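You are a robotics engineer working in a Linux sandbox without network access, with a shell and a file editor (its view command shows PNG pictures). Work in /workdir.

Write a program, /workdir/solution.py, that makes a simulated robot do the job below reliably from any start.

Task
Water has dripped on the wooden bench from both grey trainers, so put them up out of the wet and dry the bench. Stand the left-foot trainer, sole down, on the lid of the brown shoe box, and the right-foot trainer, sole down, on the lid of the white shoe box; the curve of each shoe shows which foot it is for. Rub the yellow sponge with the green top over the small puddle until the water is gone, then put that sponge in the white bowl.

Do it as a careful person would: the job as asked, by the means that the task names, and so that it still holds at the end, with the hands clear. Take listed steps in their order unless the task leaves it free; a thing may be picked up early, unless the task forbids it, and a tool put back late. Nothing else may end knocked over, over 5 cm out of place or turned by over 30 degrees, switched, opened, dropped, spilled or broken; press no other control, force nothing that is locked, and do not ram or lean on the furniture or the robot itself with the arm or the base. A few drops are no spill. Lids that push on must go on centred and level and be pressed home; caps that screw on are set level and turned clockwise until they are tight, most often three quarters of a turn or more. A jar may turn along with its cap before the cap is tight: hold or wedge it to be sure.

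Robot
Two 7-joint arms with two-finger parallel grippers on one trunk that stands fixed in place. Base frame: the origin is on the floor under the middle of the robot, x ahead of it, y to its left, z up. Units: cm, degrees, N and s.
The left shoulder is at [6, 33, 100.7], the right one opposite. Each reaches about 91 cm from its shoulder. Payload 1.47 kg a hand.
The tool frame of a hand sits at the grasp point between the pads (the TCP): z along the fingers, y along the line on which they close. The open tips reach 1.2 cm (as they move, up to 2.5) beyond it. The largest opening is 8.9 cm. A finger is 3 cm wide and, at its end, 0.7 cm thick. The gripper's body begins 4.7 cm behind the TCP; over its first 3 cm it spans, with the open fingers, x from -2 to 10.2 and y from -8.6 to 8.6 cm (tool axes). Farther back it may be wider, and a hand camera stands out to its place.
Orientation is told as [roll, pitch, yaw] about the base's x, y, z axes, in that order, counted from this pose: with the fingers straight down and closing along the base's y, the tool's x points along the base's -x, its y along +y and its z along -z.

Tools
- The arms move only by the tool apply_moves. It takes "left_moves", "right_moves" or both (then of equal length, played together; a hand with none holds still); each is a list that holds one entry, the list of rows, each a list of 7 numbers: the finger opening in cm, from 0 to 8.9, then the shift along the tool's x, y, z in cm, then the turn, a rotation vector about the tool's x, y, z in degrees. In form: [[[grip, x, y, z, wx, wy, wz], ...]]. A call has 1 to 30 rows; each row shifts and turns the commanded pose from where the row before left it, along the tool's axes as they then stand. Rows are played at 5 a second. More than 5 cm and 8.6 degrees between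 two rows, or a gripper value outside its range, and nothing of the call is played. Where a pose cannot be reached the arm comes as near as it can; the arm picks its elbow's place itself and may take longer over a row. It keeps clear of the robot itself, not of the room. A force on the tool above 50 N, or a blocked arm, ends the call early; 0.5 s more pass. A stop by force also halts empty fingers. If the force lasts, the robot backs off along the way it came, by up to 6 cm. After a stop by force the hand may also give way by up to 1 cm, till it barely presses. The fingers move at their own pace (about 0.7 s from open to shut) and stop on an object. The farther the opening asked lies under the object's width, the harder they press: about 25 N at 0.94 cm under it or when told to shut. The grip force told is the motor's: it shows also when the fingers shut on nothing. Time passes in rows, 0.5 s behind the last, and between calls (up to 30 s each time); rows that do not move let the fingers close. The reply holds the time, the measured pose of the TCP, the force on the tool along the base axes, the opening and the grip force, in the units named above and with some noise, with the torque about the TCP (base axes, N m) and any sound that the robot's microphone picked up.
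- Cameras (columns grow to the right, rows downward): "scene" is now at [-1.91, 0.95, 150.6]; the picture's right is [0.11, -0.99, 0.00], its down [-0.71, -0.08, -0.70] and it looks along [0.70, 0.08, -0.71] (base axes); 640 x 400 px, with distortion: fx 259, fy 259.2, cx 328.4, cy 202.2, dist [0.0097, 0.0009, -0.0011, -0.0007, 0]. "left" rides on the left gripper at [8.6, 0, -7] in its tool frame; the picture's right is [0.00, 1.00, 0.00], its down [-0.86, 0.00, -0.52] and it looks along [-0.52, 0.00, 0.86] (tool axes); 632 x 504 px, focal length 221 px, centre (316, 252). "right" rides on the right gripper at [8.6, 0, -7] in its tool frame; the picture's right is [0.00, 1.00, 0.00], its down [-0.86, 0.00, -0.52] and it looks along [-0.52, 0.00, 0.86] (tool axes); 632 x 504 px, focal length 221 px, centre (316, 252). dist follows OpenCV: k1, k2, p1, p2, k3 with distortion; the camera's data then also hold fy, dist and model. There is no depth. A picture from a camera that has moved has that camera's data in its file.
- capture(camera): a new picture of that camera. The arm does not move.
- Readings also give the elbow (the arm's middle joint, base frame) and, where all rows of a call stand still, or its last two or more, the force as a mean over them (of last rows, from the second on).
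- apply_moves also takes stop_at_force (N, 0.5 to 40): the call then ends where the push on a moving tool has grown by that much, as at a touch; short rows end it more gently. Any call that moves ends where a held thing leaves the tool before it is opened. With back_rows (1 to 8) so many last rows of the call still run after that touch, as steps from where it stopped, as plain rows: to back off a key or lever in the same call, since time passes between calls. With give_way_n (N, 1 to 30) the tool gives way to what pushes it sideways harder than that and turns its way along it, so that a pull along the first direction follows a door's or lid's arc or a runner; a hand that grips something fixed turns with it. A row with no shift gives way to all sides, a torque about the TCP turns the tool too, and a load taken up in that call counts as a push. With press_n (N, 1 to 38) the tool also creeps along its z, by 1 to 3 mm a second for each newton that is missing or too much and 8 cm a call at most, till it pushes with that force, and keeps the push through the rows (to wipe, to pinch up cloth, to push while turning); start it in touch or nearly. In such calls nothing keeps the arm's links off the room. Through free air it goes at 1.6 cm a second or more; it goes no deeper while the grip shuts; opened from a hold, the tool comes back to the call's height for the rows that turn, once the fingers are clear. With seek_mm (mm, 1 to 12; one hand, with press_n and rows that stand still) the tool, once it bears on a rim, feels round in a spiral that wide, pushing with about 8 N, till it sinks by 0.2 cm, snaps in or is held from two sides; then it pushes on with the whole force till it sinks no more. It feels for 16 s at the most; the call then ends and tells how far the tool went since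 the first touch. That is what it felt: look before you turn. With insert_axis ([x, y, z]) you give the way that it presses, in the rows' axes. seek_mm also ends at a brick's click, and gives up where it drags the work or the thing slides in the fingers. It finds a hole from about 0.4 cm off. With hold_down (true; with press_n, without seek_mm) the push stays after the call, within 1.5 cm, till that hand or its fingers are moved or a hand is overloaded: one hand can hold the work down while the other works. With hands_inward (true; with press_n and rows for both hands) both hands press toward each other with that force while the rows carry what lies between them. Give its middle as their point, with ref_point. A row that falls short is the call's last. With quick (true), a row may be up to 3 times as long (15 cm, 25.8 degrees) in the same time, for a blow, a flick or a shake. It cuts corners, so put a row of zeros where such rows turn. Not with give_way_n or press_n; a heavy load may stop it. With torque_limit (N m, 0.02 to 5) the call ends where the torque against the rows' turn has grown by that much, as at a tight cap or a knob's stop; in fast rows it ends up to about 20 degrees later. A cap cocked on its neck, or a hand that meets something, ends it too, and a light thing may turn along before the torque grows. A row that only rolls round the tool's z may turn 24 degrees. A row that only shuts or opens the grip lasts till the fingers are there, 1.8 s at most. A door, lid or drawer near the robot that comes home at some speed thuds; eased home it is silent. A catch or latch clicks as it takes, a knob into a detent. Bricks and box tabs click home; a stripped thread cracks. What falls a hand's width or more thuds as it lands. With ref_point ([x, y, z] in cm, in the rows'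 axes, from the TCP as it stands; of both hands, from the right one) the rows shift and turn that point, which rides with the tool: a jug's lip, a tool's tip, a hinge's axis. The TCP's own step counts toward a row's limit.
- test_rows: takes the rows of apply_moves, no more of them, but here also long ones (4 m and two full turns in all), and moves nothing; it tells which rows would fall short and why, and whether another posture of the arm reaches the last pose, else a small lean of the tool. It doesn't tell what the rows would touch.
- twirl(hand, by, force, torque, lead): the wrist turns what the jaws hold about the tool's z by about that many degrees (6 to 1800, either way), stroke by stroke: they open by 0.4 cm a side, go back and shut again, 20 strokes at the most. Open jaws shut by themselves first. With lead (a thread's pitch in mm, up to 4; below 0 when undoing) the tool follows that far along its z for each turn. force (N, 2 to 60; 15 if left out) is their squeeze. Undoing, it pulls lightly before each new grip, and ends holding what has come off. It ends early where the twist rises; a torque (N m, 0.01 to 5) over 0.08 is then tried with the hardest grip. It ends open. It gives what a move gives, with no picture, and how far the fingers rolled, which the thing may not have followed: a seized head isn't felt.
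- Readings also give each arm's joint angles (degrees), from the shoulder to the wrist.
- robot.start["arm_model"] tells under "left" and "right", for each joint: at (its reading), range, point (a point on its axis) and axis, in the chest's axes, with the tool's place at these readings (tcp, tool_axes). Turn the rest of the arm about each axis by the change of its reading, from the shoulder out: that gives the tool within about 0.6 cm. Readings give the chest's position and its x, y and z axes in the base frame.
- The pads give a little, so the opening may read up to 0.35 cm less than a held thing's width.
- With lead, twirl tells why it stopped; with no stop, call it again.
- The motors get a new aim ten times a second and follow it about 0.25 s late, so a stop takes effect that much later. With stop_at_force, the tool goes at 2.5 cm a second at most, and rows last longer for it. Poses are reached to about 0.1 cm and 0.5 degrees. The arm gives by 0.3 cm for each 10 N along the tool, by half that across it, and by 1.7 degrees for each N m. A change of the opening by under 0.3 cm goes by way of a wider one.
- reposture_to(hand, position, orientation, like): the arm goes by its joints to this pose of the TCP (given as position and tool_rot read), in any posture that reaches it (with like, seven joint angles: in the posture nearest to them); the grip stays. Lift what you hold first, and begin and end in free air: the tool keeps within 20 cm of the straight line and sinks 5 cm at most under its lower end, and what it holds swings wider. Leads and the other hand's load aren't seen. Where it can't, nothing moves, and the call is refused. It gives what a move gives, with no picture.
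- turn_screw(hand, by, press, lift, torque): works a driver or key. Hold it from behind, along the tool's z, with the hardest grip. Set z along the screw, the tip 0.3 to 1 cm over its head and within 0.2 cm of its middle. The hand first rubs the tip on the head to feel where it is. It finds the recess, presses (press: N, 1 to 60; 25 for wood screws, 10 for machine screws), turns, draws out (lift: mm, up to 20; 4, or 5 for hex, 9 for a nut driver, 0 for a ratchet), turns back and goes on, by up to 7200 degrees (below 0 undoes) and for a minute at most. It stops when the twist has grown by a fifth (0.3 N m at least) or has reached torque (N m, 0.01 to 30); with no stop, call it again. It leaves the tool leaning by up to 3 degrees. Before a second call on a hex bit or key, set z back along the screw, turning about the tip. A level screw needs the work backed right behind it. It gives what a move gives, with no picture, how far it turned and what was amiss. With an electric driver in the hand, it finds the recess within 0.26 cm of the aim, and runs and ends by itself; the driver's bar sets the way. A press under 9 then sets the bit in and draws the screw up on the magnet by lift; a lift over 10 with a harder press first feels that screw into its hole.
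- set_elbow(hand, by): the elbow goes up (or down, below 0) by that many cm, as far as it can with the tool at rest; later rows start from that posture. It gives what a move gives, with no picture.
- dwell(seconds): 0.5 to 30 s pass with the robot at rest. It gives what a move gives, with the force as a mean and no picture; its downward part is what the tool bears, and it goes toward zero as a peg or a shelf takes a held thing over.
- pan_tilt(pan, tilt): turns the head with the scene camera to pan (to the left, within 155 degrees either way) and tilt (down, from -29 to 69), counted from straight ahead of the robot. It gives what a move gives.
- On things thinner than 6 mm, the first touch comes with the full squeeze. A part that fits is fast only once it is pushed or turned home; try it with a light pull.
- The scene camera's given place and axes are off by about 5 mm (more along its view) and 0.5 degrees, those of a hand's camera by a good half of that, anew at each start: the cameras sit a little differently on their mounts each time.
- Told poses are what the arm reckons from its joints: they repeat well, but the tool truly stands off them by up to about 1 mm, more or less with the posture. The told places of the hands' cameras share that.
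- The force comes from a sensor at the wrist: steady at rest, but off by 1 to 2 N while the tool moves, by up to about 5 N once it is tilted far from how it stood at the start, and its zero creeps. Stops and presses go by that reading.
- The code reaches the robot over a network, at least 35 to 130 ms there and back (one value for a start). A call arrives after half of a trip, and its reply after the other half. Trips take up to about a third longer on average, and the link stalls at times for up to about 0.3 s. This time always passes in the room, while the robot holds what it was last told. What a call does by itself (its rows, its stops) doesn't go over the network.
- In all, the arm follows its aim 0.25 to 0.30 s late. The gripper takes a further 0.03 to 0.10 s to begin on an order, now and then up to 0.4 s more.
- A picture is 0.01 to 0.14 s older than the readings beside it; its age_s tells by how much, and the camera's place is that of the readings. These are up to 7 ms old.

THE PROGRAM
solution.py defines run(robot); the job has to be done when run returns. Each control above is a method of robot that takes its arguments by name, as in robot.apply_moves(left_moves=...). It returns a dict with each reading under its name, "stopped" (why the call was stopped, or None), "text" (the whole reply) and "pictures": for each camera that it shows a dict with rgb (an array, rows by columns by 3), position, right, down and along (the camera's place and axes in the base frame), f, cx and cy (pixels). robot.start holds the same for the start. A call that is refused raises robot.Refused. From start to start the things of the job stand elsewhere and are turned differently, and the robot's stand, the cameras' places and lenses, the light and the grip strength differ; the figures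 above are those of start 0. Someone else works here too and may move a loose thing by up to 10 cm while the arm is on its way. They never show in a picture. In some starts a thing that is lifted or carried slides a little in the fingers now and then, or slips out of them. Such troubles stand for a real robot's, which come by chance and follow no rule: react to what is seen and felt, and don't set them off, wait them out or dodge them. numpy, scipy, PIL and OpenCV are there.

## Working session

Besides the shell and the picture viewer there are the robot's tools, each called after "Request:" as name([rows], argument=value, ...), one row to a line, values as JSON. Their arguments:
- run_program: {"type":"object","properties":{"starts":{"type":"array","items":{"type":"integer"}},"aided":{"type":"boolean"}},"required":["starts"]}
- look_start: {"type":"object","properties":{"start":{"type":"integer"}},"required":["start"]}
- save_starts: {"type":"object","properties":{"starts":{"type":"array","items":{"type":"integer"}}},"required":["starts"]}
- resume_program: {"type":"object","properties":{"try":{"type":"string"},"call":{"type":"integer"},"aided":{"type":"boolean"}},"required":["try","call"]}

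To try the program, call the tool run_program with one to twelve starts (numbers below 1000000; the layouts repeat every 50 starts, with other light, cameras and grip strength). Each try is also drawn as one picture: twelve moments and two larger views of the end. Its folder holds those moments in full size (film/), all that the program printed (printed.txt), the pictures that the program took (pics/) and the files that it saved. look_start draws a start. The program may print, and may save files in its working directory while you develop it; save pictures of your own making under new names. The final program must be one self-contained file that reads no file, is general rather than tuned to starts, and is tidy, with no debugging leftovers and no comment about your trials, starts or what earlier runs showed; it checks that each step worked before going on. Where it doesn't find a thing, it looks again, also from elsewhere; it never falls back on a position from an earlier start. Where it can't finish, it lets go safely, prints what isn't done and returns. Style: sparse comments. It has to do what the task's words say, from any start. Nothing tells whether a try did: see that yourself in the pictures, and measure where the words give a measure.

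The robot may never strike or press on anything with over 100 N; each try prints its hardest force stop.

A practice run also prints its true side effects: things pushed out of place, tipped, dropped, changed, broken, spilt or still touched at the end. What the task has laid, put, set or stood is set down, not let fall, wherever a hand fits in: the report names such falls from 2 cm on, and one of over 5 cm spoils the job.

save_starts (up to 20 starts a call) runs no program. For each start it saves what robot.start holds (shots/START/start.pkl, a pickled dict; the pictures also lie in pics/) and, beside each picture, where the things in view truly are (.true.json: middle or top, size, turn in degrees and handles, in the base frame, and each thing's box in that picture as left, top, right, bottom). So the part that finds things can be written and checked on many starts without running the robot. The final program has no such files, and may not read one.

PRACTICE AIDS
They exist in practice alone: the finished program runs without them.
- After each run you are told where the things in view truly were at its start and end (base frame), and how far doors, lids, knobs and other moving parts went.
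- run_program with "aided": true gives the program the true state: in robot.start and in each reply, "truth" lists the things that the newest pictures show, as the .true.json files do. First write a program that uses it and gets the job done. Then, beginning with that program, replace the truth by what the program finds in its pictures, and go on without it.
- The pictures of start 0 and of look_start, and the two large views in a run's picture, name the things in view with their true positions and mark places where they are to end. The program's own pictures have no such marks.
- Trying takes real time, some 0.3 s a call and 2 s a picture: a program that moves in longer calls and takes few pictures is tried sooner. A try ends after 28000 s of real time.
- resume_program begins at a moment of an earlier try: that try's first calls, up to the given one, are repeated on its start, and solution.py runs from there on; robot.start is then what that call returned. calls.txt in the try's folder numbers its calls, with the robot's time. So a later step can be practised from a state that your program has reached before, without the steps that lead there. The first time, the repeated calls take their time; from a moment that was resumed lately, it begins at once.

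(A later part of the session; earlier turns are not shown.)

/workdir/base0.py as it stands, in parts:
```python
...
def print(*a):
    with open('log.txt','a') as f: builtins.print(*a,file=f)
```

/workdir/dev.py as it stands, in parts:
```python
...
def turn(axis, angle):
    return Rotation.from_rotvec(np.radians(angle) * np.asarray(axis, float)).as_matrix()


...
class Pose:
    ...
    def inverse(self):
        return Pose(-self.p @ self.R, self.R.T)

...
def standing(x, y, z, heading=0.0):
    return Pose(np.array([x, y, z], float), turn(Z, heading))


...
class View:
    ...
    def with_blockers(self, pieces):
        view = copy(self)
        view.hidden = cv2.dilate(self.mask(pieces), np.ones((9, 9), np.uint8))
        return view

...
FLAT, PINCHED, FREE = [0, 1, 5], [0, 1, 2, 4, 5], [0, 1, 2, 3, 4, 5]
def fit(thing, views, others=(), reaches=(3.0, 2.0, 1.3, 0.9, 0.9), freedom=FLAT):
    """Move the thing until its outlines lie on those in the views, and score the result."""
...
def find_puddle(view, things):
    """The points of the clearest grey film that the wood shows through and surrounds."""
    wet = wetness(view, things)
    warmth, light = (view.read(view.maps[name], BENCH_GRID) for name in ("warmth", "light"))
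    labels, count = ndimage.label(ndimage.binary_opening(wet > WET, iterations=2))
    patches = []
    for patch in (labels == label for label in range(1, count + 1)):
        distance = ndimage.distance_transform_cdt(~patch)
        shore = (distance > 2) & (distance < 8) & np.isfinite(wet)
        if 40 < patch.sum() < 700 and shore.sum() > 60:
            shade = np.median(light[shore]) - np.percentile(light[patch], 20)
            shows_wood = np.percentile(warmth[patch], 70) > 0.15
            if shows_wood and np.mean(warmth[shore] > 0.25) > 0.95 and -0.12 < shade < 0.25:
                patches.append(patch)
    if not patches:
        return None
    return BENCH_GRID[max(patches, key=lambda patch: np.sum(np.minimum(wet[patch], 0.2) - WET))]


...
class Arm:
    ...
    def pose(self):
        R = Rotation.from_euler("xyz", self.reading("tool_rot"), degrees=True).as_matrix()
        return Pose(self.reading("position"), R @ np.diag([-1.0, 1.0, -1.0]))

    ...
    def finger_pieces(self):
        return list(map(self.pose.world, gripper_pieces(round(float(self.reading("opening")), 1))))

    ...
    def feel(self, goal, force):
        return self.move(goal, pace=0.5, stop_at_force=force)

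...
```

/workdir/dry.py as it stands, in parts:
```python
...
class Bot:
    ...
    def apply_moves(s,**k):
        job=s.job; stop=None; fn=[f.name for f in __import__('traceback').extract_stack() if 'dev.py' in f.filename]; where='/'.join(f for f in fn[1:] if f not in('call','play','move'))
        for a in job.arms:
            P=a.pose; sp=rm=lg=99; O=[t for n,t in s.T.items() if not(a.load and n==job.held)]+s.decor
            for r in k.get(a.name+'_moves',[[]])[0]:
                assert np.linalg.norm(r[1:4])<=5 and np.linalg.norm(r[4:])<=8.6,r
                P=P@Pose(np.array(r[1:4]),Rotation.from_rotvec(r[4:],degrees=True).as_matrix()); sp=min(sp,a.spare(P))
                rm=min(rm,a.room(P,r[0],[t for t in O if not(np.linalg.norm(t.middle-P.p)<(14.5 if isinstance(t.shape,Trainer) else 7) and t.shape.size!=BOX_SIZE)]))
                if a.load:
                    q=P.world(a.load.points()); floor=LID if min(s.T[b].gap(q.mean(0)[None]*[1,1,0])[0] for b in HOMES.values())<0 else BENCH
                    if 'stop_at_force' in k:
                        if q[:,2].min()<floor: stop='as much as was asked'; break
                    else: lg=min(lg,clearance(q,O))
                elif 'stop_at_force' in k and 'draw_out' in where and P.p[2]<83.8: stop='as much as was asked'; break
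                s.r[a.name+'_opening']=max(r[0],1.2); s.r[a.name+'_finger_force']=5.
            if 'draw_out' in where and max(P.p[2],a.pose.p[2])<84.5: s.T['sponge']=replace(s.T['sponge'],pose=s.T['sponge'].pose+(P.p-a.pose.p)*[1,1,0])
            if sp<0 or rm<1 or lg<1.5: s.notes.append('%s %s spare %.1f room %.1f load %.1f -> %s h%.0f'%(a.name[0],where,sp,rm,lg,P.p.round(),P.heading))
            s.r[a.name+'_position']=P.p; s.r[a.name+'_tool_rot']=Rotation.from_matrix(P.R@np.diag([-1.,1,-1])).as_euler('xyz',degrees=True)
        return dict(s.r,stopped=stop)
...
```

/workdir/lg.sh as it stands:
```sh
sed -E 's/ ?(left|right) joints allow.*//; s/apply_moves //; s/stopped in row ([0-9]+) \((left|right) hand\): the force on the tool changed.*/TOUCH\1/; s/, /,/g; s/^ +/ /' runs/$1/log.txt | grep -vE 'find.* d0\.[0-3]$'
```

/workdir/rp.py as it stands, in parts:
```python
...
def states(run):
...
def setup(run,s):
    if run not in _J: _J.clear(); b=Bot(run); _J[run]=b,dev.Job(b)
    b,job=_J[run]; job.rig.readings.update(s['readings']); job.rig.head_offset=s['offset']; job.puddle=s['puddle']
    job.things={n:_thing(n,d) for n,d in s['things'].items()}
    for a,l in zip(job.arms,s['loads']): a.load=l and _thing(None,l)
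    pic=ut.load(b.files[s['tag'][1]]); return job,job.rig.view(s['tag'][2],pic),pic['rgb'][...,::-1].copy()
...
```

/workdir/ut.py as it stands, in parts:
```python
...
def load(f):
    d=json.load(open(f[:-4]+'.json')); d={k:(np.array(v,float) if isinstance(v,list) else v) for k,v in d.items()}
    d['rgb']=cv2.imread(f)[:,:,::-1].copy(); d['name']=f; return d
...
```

```bash
cd /workdir && cut -c1-260 runs/005_start10/printed.txt | head -50; sh lg.sh 013_start65 | cut -c1-140 | sed -n '53,85p'
```

```text
down left t 12.4 p [35.71, 28.94, 84.35] r [10.3, 0.3, -93.1] F [0.2, 0.1, 0.3] M [-0.02, 0.03, -0.01] o 3.6 0.0 q [-8.5, -30.3, 21.3, 169.2, 17.6, 30.3, 83.4]
shut left t 13.7 p [35.75, 28.91, 84.37] r [10.5, 0.6, -93.0] F [-1.7, 0.4, 4.1] M [-0.12, -0.09, 0.05] o 0.8 27.6 q [-8.5, -30.4, 21.6, 169.3, 17.5, 30.0, 83.8]
shut [([32.1, 37.1, 83.8], -2.0, 1, [77.9, 89.7])]
  stopped: stopped in row 9 (left hand): the held thing left the tool; the commanded pose is now the measured one
up left t 17.8 p [35.74, 29.04, 100.69] r [10.0, -0.4, -92.9] F [0.3, 0.0, 0.2] M [0.0, 0.04, 0.01] o 0.0 23.1 q [-10.7, -46.3, 14.5, 149.7, 12.4, 66.0, 83.3]
up [([33.8, 36.8, 83.8], -2.0, 0, [78.0, 89.6])]
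over left t 21.0 p [63.28, 23.0, 100.26] r [9.7, 0.1, -90.1] F [-0.2, -0.2, -0.2] M [0.02, -0.04, 0.0] o 0.0 22.2 q [-12.7, 14.4, 26.3, 97.2, -9.7, 60.6, 106.3]
over [([33.8, 36.8, 83.8], -2.0, 0, [78.0, 89.6])]
set left t 23.7 p [63.31, 22.99, 95.34] r [10.2, -0.3, -90.1] F [-0.2, 0.0, 0.0] M [-0.01, -0.03, -0.01] o 0.0 22.6 q [-12.4, 16.1, 25.3, 103.4, -10.8, 52.2, 107.3]
set [([33.8, 36.8, 83.8], -2.0, 0, [78.0, 89.6])]
out [([33.8, 36.8, 83.8], -2.0, 0, [78.0, 89.6])]
park left t 33.3 p [22.03, 62.0, 118.16] r [0.0, 0.0, -150.1] F [-0.3, 0.2, 0.3] M [-0.04, -0.06, 0.0] o 3.6 0.1 q [2.8, -35.9, -38.3, 103.1, -22.1, 105.3, -6.0]
down right t 46.1 p [30.68, -22.52, 84.36] r [-10.3, 0.0, 87.2] F [0.1, -0.1, -0.2] M [0.0, 0.02, -0.01] o 3.6 0.0 q [-8.3, -46.5, 45.2, 172.1, 40.2, 42.1, 91.9]
shut right t 47.4 p [30.69, -22.55, 84.36] r [-10.5, 0.0, 87.0] F [-0.4, 0.1, -0.2] M [-0.08, -0.1, -0.07] o 0.8 27.5 q [-8.2, -46.6, 45.3, 172.2, 40.2, 41.9, 92.2]
shut [([26.1, -30.3, 83.8], 176.0, 1, [77.8, 89.7])]
up right t 51.5 p [30.69, -22.68, 101.27] r [-9.8, -0.4, 86.9] F [-0.6, 0.0, -3.9] M [0.21, -0.21, 0.0] o 0.6 27.7 q [-13.3, -59.4, 27.2, 150.8, 23.2, 76.1, 92.7]
up [([26.5, -30.6, 100.5], 178.0, 3, [94.4, 106.7])]
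over right t 55.0 p [63.42, -14.89, 100.34] r [-9.9, 0.2, 90.1] F [-1.0, 0.3, -1.4] M [0.27, -0.1, -0.11] o 0.6 27.3 q [-23.1, 25.4, 52.2, 90.3, -26.6, 66.2, 123.9]
over [([59.6, -23.0, 99.6], -179.0, 3, [93.4, 105.8])]
  stopped: stopped in row 11 (right hand): the force on the tool changed by as much as was asked; the commanded pose now lies on the row's line, as far along as the tool got
set right t 57.8 p [63.29, -15.02, 96.29] r [-10.0, 0.1, 89.9] F [-0.5, -0.7, -1.3] M [0.18, -0.12, -0.01] o 0.6 27.5 q [-22.8, 26.2, 50.1, 95.7, -27.7, 60.0, 125.2]
set [([59.5, -23.2, 95.6], -179.0, 2, [89.5, 101.7])]
out [([59.8, -23.2, 95.7], -180.0, 0, [89.9, 101.5])]
park right t 68.0 p [22.01, -62.02, 118.01] r [-0.1, -0.4, 150.2] F [-0.3, -0.4, -0.7] M [0.05, -0.03, -0.02] o 3.6 0.1 q [-7.8, -31.4, -33.8, 103.6, -17.3, 103.1, -11.6]
above left t 77.4 p [46.93, 9.54, 95.24] r [0.1, 0.1, 175.1] F [-0.2, 0.0, -0.2] M [-0.01, -0.02, -0.01] o 8.0 0.1 q [7.0, 1.3, 23.0, 118.1, -0.6, 60.6, 25.4]
[{'name': 'sponge', 'centre': [47.0, 9.6, 79.6], 'corners': [[51.7, 12.2, 78.3], [42.8, 13.0, 79.7], [42.3, 7.0, 78.3], [51.2, 6.2, 78.3]], 'top_z': 81.2}]
5.4 left t 82.4 p [46.97, 9.59, 81.33] r [0.0, -0.2, 174.6] F [-0.5, 0.2, 2.3] M [-0.04, -0.03, 0.0] o 5.6 5.2 q [8.8, 15.0, 21.2, 127.1, -8.4, 39.4, 30.4]
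[{'name': 'sponge', 'centre': [47.0, 9.6, 79.6], 'corners': [[51.7, 12.2, 78.3], [42.9, 13.0, 78.3], [42.3, 7.0, 78.3], [51.2, 6.2, 78.3]], 'top_z': 81.2}]
5.0 left t 83.4 p [46.99, 9.56, 81.38] r [0.0, -0.1, 174.6] F [-0.7, 0.2, 3.0] M [0.0, -0.01, 0.0] o 5.12 6.7 q [8.8, 15.0, 21.2, 127.1, -8.4, 39.4, 30.4]
[{'name': 'sponge', 'centre': [47.1, 9.6, 79.6], 'corners': [[51.7, 12.2, 78.3], [42.9, 13.0, 78.3], [42.4, 7.0, 78.3], [51.2, 6.2, 79.9]], 'top_z': 81.2}]
4.6 left t 85.0 p [46.98, 9.57, 81.4] r [0.1, 0.1, 174.7] F [-0.4, 0.0, 3.8] M [0.02, -0.03, 0.0] o 4.8 7.4 q [8.7, 14.8, 21.2, 127.3, -8.4, 39.0, 30.5]
[{'name': 'sponge', 'centre': [47.1, 9.6, 79.6], 'corners': [[51.7, 12.2, 78.3], [42.9, 13.0, 78.3], [42.4, 7.0, 78.3], [51.2, 6.2, 78.3]], 'top_z': 81.2}]
up left t 85.8 p [47.03, 9.68, 84.95] r [0.1, -0.4, 175.1] F [-0.1, 0.5, -0.7] M [-0.07, 0.0, 0.0] o 4.76 6.5 q [7.9, 10.7, 22.0, 125.6, -5.2, 45.0, 28.5]
[{'name': 'sponge', 'centre': [47.1, 9.7, 82.9], 'corners': [[51.7, 12.5, 81.6], [43.0, 13.2, 81.6], [42.5, 7.0, 81.6], [51.2, 6.3, 81.6]], 'top_z': 84.6}]
  stopped: stopped in row 8 (left hand): the force on the tool changed by as much as was asked; the commanded pose now lies on the row's line, as far along as the tool got
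touch left t 89.7 p [36.03, -4.09, 81.64] r [0.3, 0.0, -179.8] F [-0.2, 0.1, 1.1] M [0.01, -0.02, -0.01] o 4.76 7.1 q [23.9, 16.0, 27.4, 126.1, -11.0, 39.9, 59.1]
[{'name': 'sponge', 'centre': [36.2, -4.0, 79.7], 'corners': [[40.6, -7.1, 78.4], [40.5, -0.9, 78.4], [31.8, -1.0, 78.4], [31.8, -7.1, 78.4]], 'top_z': 81.3}]
stroke left t 93.1 p [36.02, 11.74, 81.31] r [0.3, 0.3, -179.8] F [-0.4, -3.1, 4.5] M [-0.06, -0.04, 0.01] o 4.8 7.4 q [12.5, -3.3, 22.9, 149.6, 2.6, 33.0, 33.5]
[{'name': 'sponge', 'centre': [36.1, 11.7, 79.6], 'corners': [[40.6, 8.6, 78.4], [40.5, 14.8, 80.8], [31.8, 14.7, 80.8], [31.8, 8.6, 78.4]], 'top_z': 81.2}]
look left t 95.6 p [27.02, 3.99, 88.05] r [-0.4, -0.3, 179.8] F [-0.3, 0.5, -0.1] M [-0.08, -0.03, -0.01] o 4.76 6.2 q [21.7, -16.3, 32.1, 146.5, 11.5, 48.5, 44.8]
[{'name': 'sponge', 'centre': [27.2, 4.1, 85.9], 'corners': [[31.5, 1.0, 84.6], [31.5, 7.2, 84.7], [22.8, 7.2, 84.7], [22.9, 1.0, 84.6]], 'top_z': 87.7}]
  stopped: stopped in row 8 (left hand): the force on the tool changed by as much as was asked; the commanded pose now lies on the row's line, as far along as the tool got
stroke left t 102.6 p [36.0, -3.93, 81.27] r [-0.2, 0.5, 179.9] F [-0.1, 3.1, 4.4] M [0.06, 0.02, 0.0] o 4.8 7.9 q [24.4, 16.3, 27.0, 126.4, -12.3, 39.6, 59.9]
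stroke left t 106.0 p [36.05, 11.66, 81.22] r [0.5, -0.1, 179.9] F [-0.1, -3.4, 5.0] M [-0.08, -0.04, -0.01] o 4.8 7.1 q [12.6, -2.9, 22.8, 149.3, 2.9, 33.2, 32.9]
stroke left t 109.4 p [36.09, -3.9, 81.18] r [-0.6, -0.1, -179.6] F [-0.4, 3.6, 5.0] M [0.05, -0.04, 0.0] o 4.8 7.6 q [25.0, 16.7, 26.3, 125.7, -11.9, 40.4, 59.9]
look left t 111.7 p [26.98, 4.03, 87.95] r [0.1, 0.0, 179.9] F [-0.2, 0.0, -0.3] M [0.0, -0.02, 0.0] o 4.76 6.0 q [25.2, -16.3, 28.8, 147.3, 10.6, 47.5, 45.7]
[{'name': 'sponge', 'centre': [27.2, 4.1, 85.8], 'corners': [[31.5, 1.0, 84.6], [31.5, 7.2, 84.6], [22.8, 7.2, 84.5], [22.9, 1.0, 84.5]], 'top_z': 87.6}]
#28 55.2s right n1 (56.1 -45.1 84.6 h-124 t31) F[0.5,0.6,0.4] o0.92/27.9 
 TRUE trainer [49.9,-49.3,84.3] 154.0
#29 57.8s right n9 (56.2 -45.1 102.6 h-124 t31) F[0.2,0.5,-2.8] o0.92/28.4 
 TRUE trainer [50.0,-49.3,102.3] 154.0
#30 57.8s right 
 hold (49.6 -49.1 96.0 h-118 t0) -> (50.0 -48.9 95.7 h-117 t1) s0.67 v0.51
#31 64.6s right n30 (53.7 -33.4 103.8 h69 t31) F[-0.7,-1.1,-2.9] o0.88/27.6 
 TRUE trainer [79.3,34.7,95.7] -151.0
 TRUE box lid [79.4,35.8,88.1] -69.0
 TRUE trainer [58.7,-27.8,103.4] -12.0
 TRUE box lid [78.4,-12.1,89.7] -137.0
 TRUE serving bowl [90.7,13.5,82.0] -81.0
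#32 65.3s right n1 (53.7 -33.2 103.9 h73 t32) F[-0.3,-1.3,-2.0] o0.88/27.8 
 TRUE trainer [58.4,-27.5,103.8] -9.0
#33 65.3s right 
 hold (58.5 -27.7 97.1 h81 t0) -> (58.5 -27.6 97.1 h80 t2) s0.67 v0.51
 find white box  MISS
#34 67.5s right n7 (70.7 -33.0 100.4 h73 t30) F[-0.2,-1.0,-2.8] o0.88/27.9 
 TRUE trainer [75.4,-27.3,100.1] -8.0
#35 67.5s scene 
 find white box  (79.5 -11.8 78.0 h41 t0) s0.75 v0.66 d16.2
#36 69.9s right n8 (72.3 -13.0 100.7 h34 t30) F[-0.6,-1.3,-2.8] o0.88/27.9 
 TRUE trainer [79.7,-11.5,100.3] -48.0
#37 69.9s scene 
#38 72.0s right n13 (72.3 -12.7 98.7 h34 t31) F[0.2,-0.1,-0.9] o0.88/27.9 TOUCH7
 TRUE trainer [79.7,-11.2,98.4] -48.0
 TRUE box lid [78.2,-11.7,89.7] -137.0
#39 73.1s right n1 (72.4 -12.8 98.7 h34 t30) F[-0.6,-0.8,-0.2] o5.0/0.0 
 TRUE trainer [80.2,-12.5,97.1] -53.0
#40 76.1s right n12 (61.3 -16.0 112.2 h34 t30) F[-0.7,-0.9,0.0] o5.0/0.0 
#41 76.1s right 
 find right trainer  (80.6 -13.0 90.0 h38 t0) s0.57 v0.92 d1.8
#42 81.0s right n20 (29.2 -56.1 119.8 h-75 t1) F[0.2,0.3,0.0] o8.88/0.0 
```

```bash
cd /workdir && python3 - <<'E'
import pickle,glob
st,rec=pickle.load(open('runs/013_start52/rec.pkl','rb'))
for t in rec[16][2]['truth']:
    if t['name']=='trainer': print(t)
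print([t['name'] for t in rec[16][2]['truth']])
E
cat t_search.py | head -20
```

```text
{'name': 'trainer', 'centre': [72.1, 26.1, 96.9], 'size': [11.9, 30.9, 11.6], 'yaw': -175.0, 'tilt': 11, 'foot_top_z': [89.7, 104.1]}
{'name': 'trainer', 'centre': [43.1, -44.6, 83.8], 'size': [11.9, 30.9, 11.6], 'yaw': 161.0, 'tilt': 0, 'foot_top_z': [78.0, 89.6]}
['trainer', 'box lid', 'trainer', 'box lid', 'sponge', 'serving bowl', 'shoelace', 'shoe box', 'spray bottle', 'water jug', 'worn sponge', 'shoelace', 'microfibre cloth', 'left drawer of the bench']
import dev,ut,glob,time,sys,numpy as np
from dev import *
def tposes(i):
    T=ut.truth(i); f=lambda t,a:standing(*t['centre'][:2],78,t['yaw']+a)
    return {'left trainer':f(T['shoes'][0],90),'right trainer':f(T['shoes'][1],90),'brown box':f(T['lids'][0],0),'white box':f(T['lids'][1],0),'bowl':f(T['bowl'],0),'sponge':f(T['sponge'],0)}
def view(f,bl=()):
    c=ut.load(f); import re
    return View(c,colour_balance(ut.load(re.sub(r'/\d+_(\w+).png',r'/000_\1.png',f))['rgb']),list(bl))
if __name__=='__main__':
  for i,f in ((18,'runs/003_start18/pics/107_scene.png'),(13,'shots/13/pics/000_scene.png'),(12,'shots/12/pics/000_scene.png')):
    v=view(f); T=tposes(i)
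    for n in SHAPES:
        t0=time.time(); r=search(n,v)
        print(i,n,'%.1fs'%(time.time()-t0),[(np.round(t.pose.p[:2]-T[n].p[:2],1).tolist(),round(wrap(t.pose.heading-T[n].heading)),round(float(t.score),2)) for t in r[:4]])
```

```bash
cd /workdir && cat > t_land.py <<'E'
import pickle,glob,sys,numpy as np
from dev import *
def P(r,s): return Pose(np.array(r[s+'_position']),Rotation.from_euler('xyz',r[s+'_tool_rot'],degrees=True).as_matrix()@np.diag([-1.,1,-1]))
def tr(r,p):
    T=[t for t in r.get('truth',[]) if t['name']=='trainer' and np.linalg.norm(np.subtract(t['centre'],p))<14]
    return T[0] if T else None
for f in sorted(glob.glob(sys.argv[1]+'/rec.pkl')):
    st,rec=pickle.load(open(f,'rb'))
    for i,(c,k,r) in enumerate(rec):
        for s in('left','right'):
            if s+'_moves' in k and 'stop_at_force' in k and r[s+'_position'][2]>93 and r[s+'_opening']<2:
                h=P(r,s); t=tr(r,h.p); t0=tr(rec[i-1][2],h.p)
                if not(t and t0): continue
                L=standing(*t['centre'][:2],90,t['yaw']+90).inverse()@h; fz=L.R[:,2]
                print(f[5:-8],i+1,s[0],'p',L.p.round(1),'pitch %.0f roll %.0f'%(np.degrees(np.arcsin(fz[0])),np.degrees(np.arctan2(fz[1],-fz[2]))),'tilt hover',t0['tilt'],'touch',t['tilt'],'z',t['centre'][2],t['foot_top_z'],'o',r[s+'_opening'],'pop' if 'pop' in rec[i+1][2].get('text','') else '')
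E
python3 t_land.py 'runs/01[23]*'
```

```text
012_start50 24 l p [-7.3  3.6  8.1] pitch 21 roll 20 tilt hover 7 touch 5 z 96.3 [89.2, 103.4] o 1.12 
012_start50 42 r p [-6.9  3.9  6.4] pitch 29 roll 3 tilt hover 9 touch 9 z 96.6 [89.6, 103.7] o 0.96 pop
012_start51 17 l p [-7.2  3.9  7.7] pitch 23 roll 9 tilt hover 6 touch 6 z 96.5 [89.3, 103.7] o 1.32 
012_start51 35 r p [-6.6  3.9  6.4] pitch 31 roll 10 tilt hover 4 touch 4 z 96.3 [89.7, 102.9] o 1.01 
012_start54 17 l p [-6.7 -3.9  6.3] pitch 29 roll -8 tilt hover 1 touch 1 z 95.9 [89.9, 102.0] o 1.08 
012_start54 35 r p [-7.3  4.1  6.7] pitch 28 roll 3 tilt hover 8 touch 8 z 96.4 [89.6, 103.2] o 0.95 
012_start56 17 l p [-6.9 -3.8  7.8] pitch 23 roll -9 tilt hover 6 touch 6 z 96.5 [89.2, 103.9] o 0.93 
012_start56 35 r p [-6.9 -3.9  6.6] pitch 26 roll -10 tilt hover 7 touch 7 z 96.6 [90.0, 103.2] o 1.16 
012_start60 17 l p [-7.   3.9  6.8] pitch 25 roll 9 tilt hover 7 touch 7 z 96.5 [89.8, 103.2] o 1.16 pop
012_start60 49 r p [-7.5 -3.8  6.9] pitch 28 roll -9 tilt hover 5 touch 5 z 96.4 [89.6, 103.1] o 1.23 
012_start69 17 l p [-7.   4.   7.6] pitch 22 roll 9 tilt hover 9 touch 9 z 96.8 [89.3, 104.4] o 1.12 
012_start69 35 r p [-7.3  3.9  6.7] pitch 26 roll 9 tilt hover 3 touch 3 z 96.0 [89.9, 102.2] o 0.97 pop
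013_start119 17 l p [-6.3  4.   7.7] pitch 25 roll 8 tilt hover 12 touch 12 z 97.1 [89.4, 104.8] o 1.12 pop
013_start119 35 r p [-6.4  3.8  6.8] pitch 30 roll 9 tilt hover 6 touch 6 z 96.4 [89.7, 103.1] o 0.86 
013_start52 17 l p [-6.3  4.   7.2] pitch 28 roll 8 tilt hover 11 touch 11 z 96.9 [89.7, 104.1] o 1.15 pop
013_start52 38 r p [-6.4  3.9  8.8] pitch 29 roll 8 tilt hover 6 touch 6 z 98.4 [91.8, 104.9] o 0.89 
013_start53 18 l p [-6.5  3.7  6.9] pitch 29 roll 21 tilt hover 3 touch 2 z 95.9 [89.8, 102.0] o 1.21 
013_start53 36 r p [-6.7 -4.   7. ] pitch 28 roll -9 tilt hover 9 touch 9 z 96.7 [90.1, 103.4] o 1.15 
013_start55 17 l p [-6.5  3.9  7.3] pitch 25 roll 15 tilt hover 5 touch 4 z 96.3 [89.2, 103.4] o 1.25 
013_start55 35 r p [-6.2  3.9  7. ] pitch 28 roll 3 tilt hover 12 touch 12 z 97.0 [89.7, 104.3] o 0.84 
013_start57 17 l p [-6.4  3.9  7.7] pitch 23 roll 21 tilt hover 7 touch 6 z 96.2 [88.6, 103.8] o 1.04 pop
013_start57 35 r p [-6.8  3.9  6.5] pitch 30 roll 3 tilt hover 11 touch 11 z 96.7 [89.6, 103.8] o 0.95 pop
013_start58 17 l p [-6.4 -3.9  7.4] pitch 26 roll -8 tilt hover 6 touch 6 z 96.6 [89.3, 103.9] o 0.93 pop
013_start58 35 r p [-6.7 -3.8  7. ] pitch 26 roll -10 tilt hover 8 touch 8 z 96.6 [89.8, 103.4] o 1.16 
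013_start59 17 l p [-6.6  3.9  7.2] pitch 26 roll 9 tilt hover 9 touch 9 z 96.7 [89.7, 103.7] o 1.12 
013_start59 35 r p [-6.4 -3.8  7. ] pitch 29 roll -9 tilt hover 11 touch 11 z 96.7 [89.7, 103.7] o 1.12 
013_start61 19 l p [-6.6  3.9  7.6] pitch 24 roll 9 tilt hover 9 touch 8 z 96.9 [89.1, 104.6] o 1.25 pop
013_start61 39 r p [-6.8  3.9  7. ] pitch 28 roll 8 tilt hover 6 touch 6 z 96.3 [89.8, 102.8] o 0.86 
013_start62 18 l p [-6.5  3.8  6.9] pitch 28 roll 10 tilt hover 7 touch 7 z 96.4 [89.7, 103.1] o 1.25 
013_start62 36 r p [-6.9  3.9  6.7] pitch 29 roll 9 tilt hover 4 touch 4 z 96.2 [89.7, 102.7] o 0.97 
013_start63 17 l p [-6.7  3.9  6.9] pitch 27 roll 10 tilt hover 7 touch 7 z 96.5 [89.7, 103.3] o 1.2 
013_start63 35 r p [-6.4 -3.9  7. ] pitch 25 roll -9 tilt hover 10 touch 10 z 96.8 [89.7, 103.9] o 1.16 
013_start64 17 l p [-6.8 -3.9  7.7] pitch 24 roll -2 tilt hover 10 touch 11 z 97.0 [89.3, 104.8] o 0.99 pop
013_start64 35 r p [-6.4  3.7  6.8] pitch 33 roll 2 tilt hover 13 touch 13 z 97.2 [89.3, 105.1] o 0.88 pop
013_start65 17 l p [-6.8  4.   7.6] pitch 25 roll 9 tilt hover 8 touch 8 z 96.7 [89.2, 104.2] o 1.28 
013_start65 38 r p [-6.5  3.8  8.7] pitch 29 roll 9 tilt hover 6 touch 6 z 98.4 [91.9, 105.0] o 0.88 
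```

```bash
cd /workdir && cat > t_hold.py <<'E'
from rp import *
from dev import *
def desc(load,hand):
    L=load.pose.inverse()@hand; fz=L.R[:,2]; y=-L.R[:,1]
    return np.r_[L.p,np.degrees(np.arcsin(fz[0])),np.degrees(np.arcsin(y[2])),np.degrees(np.arcsin(-y[0])),load.score*100]
np.set_printoptions(suppress=True,precision=1,linewidth=170)
import collections; G=collections.defaultdict(list)
for run in sorted(os.path.basename(f) for f in glob.glob(sys.argv[1])):
    S=[s for s in states(run) if s['kind']=='hold']
    for k,s in enumerate(S):
        job,v,im=setup(run,s); arm=job.arms[s['name']=='right']; hand=arm.pose
        if k%2==0: first=arm.load
        g=first.pose.inverse(); wall=np.sign(g.p[1]); outer=wall*first.shape.outer>0; v=v.with_blockers(arm.finger_pieces())
        out=[]
        for extra,fr in((0,PINCHED),(7.5 if outer else 3,PINCHED),(7.5 if outer else 3,[0,1,2,3,4,5])):
            g2=Pose(g.p,turn(X,wall*extra)@g.R); t=fit(replace(first,pose=hand@g2.inverse()),[v],freedom=fr); out.append(desc(t,hand)*[1,wall,1,1,wall,wall,1])
        G[(first.shape.outer,bool(outer),k%2)].append(out)
for k in sorted(G):
    a=np.array(G[k]); print(k,len(a))
    for j in range(a.shape[1]): print('   ',np.median(a[:,j],0),a[:,j].std(0))
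E
python3 t_hold.py 'runs/01[34]*' 2>&1 | tail -40
```

```text
(-1, False, 0) 13
    [-6.6  3.7  6.5 29.3 10.2 -1.1 57.9] [0.3 0.1 0.5 2.1 0.1 1.2 6. ]
    [-6.6  3.6  6.6 29.5 13.2 -2.3 59.8] [0.2 0.2 0.5 2.1 0.1 1.  6.3]
    [-6.7  3.5  7.  30.1 18.6 -4.7 63.9] [0.2 0.2 0.7 1.9 3.  1.9 6.8]
(-1, False, 1) 13
    [-6.6  3.7  6.4 29.3 10.2 -1.7 65.5] [0.2 0.2 0.6 1.5 0.1 0.9 3.7]
    [-6.6  3.6  6.6 29.4 13.2 -2.6 69.5] [0.2 0.2 0.6 1.5 0.1 0.8 4.1]
    [-6.7  3.5  7.2 29.9 20.1 -4.8 72.5] [0.1 0.3 0.6 1.5 2.1 1.2 3.3]
(-1, True, 0) 11
    [-6.8  3.9  6.4 28.1 10.1  1.5 61.3] [0.1 0.3 0.5 3.1 0.3 2.8 3.5]
    [-6.7  3.8  6.8 29.1 17.6 -1.4 65.5] [0.3 0.3 0.6 3.2 0.2 2.7 4.7]
    [-6.8  3.6  6.7 31.3 23.  -1.7 63. ] [0.5 0.4 0.7 4.3 4.  3.6 3.5]
(-1, True, 1) 11
    [-6.8  3.9  6.5 27.5 10.3  0.7 66. ] [0.2 0.2 0.4 1.  0.2 0.8 3.5]
    [-6.7  3.8  6.9 28.1 17.7 -1.8 75.6] [0.1 0.2 0.5 1.2 0.2 0.7 3.6]
    [-6.8  3.8  7.  28.4 21.3 -2.5 74.8] [0.1 0.2 0.5 1.4 2.  1.2 3.2]
(1, False, 0) 4
    [-6.9  3.4  5.7 29.9 10.3 -0.4 62.1] [0.1 0.2 0.6 1.3 0.2 0.4 2.7]
    [-6.9  3.5  5.9 30.2 13.3 -1.7 63.2] [0.1 0.2 0.6 1.1 0.2 0.4 2.3]
    [-6.8  3.5  6.1 30.3 14.3 -2.1 63.3] [0.1 0.1 0.5 1.  1.3 1.  2.8]
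(1, False, 1) 4
    [-5.   4.1  6.6 25.1 10.1 -4.9 81. ] [0.7 0.3 0.8 2.3 0.2 2.3 4.1]
    [-4.9  4.   6.8 25.5 13.1 -5.9 80.8] [0.7 0.2 0.9 2.3 0.2 2.3 2.8]
    [-5.1  4.2  6.3 24.9  6.1 -3.7 80. ] [0.6 0.3 0.5 2.6 5.3 0.4 2.1]
(1, True, 0) 20
    [-7.   3.7  6.  28.4 10.4  2.  63.2] [0.2 0.4 0.7 2.6 0.3 2.  7.1]
    [-6.9  3.7  6.4 29.2 17.8 -0.5 64.5] [0.1 0.4 0.8 2.3 0.3 2.3 7.9]
    [-6.9  3.7  6.5 29.1 16.9 -0.1 64.8] [0.3 0.4 0.6 2.  3.2 1.8 8.3]
(1, True, 1) 20
    [-5.2  4.4  6.5 24.1 10.3 -2.4 69.5] [0.9 0.3 0.4 1.9 0.2 2.2 6.5]
    [-6.9  3.9  6.8 26.1 17.7 -1.3 72. ] [1.  0.4 0.5 1.8 0.3 2.1 4.3]
    [-6.7  4.   6.7 25.4 14.1 -1.8 68.5] [0.9 0.3 0.4 1.9 4.1 1.3 6.4]
```

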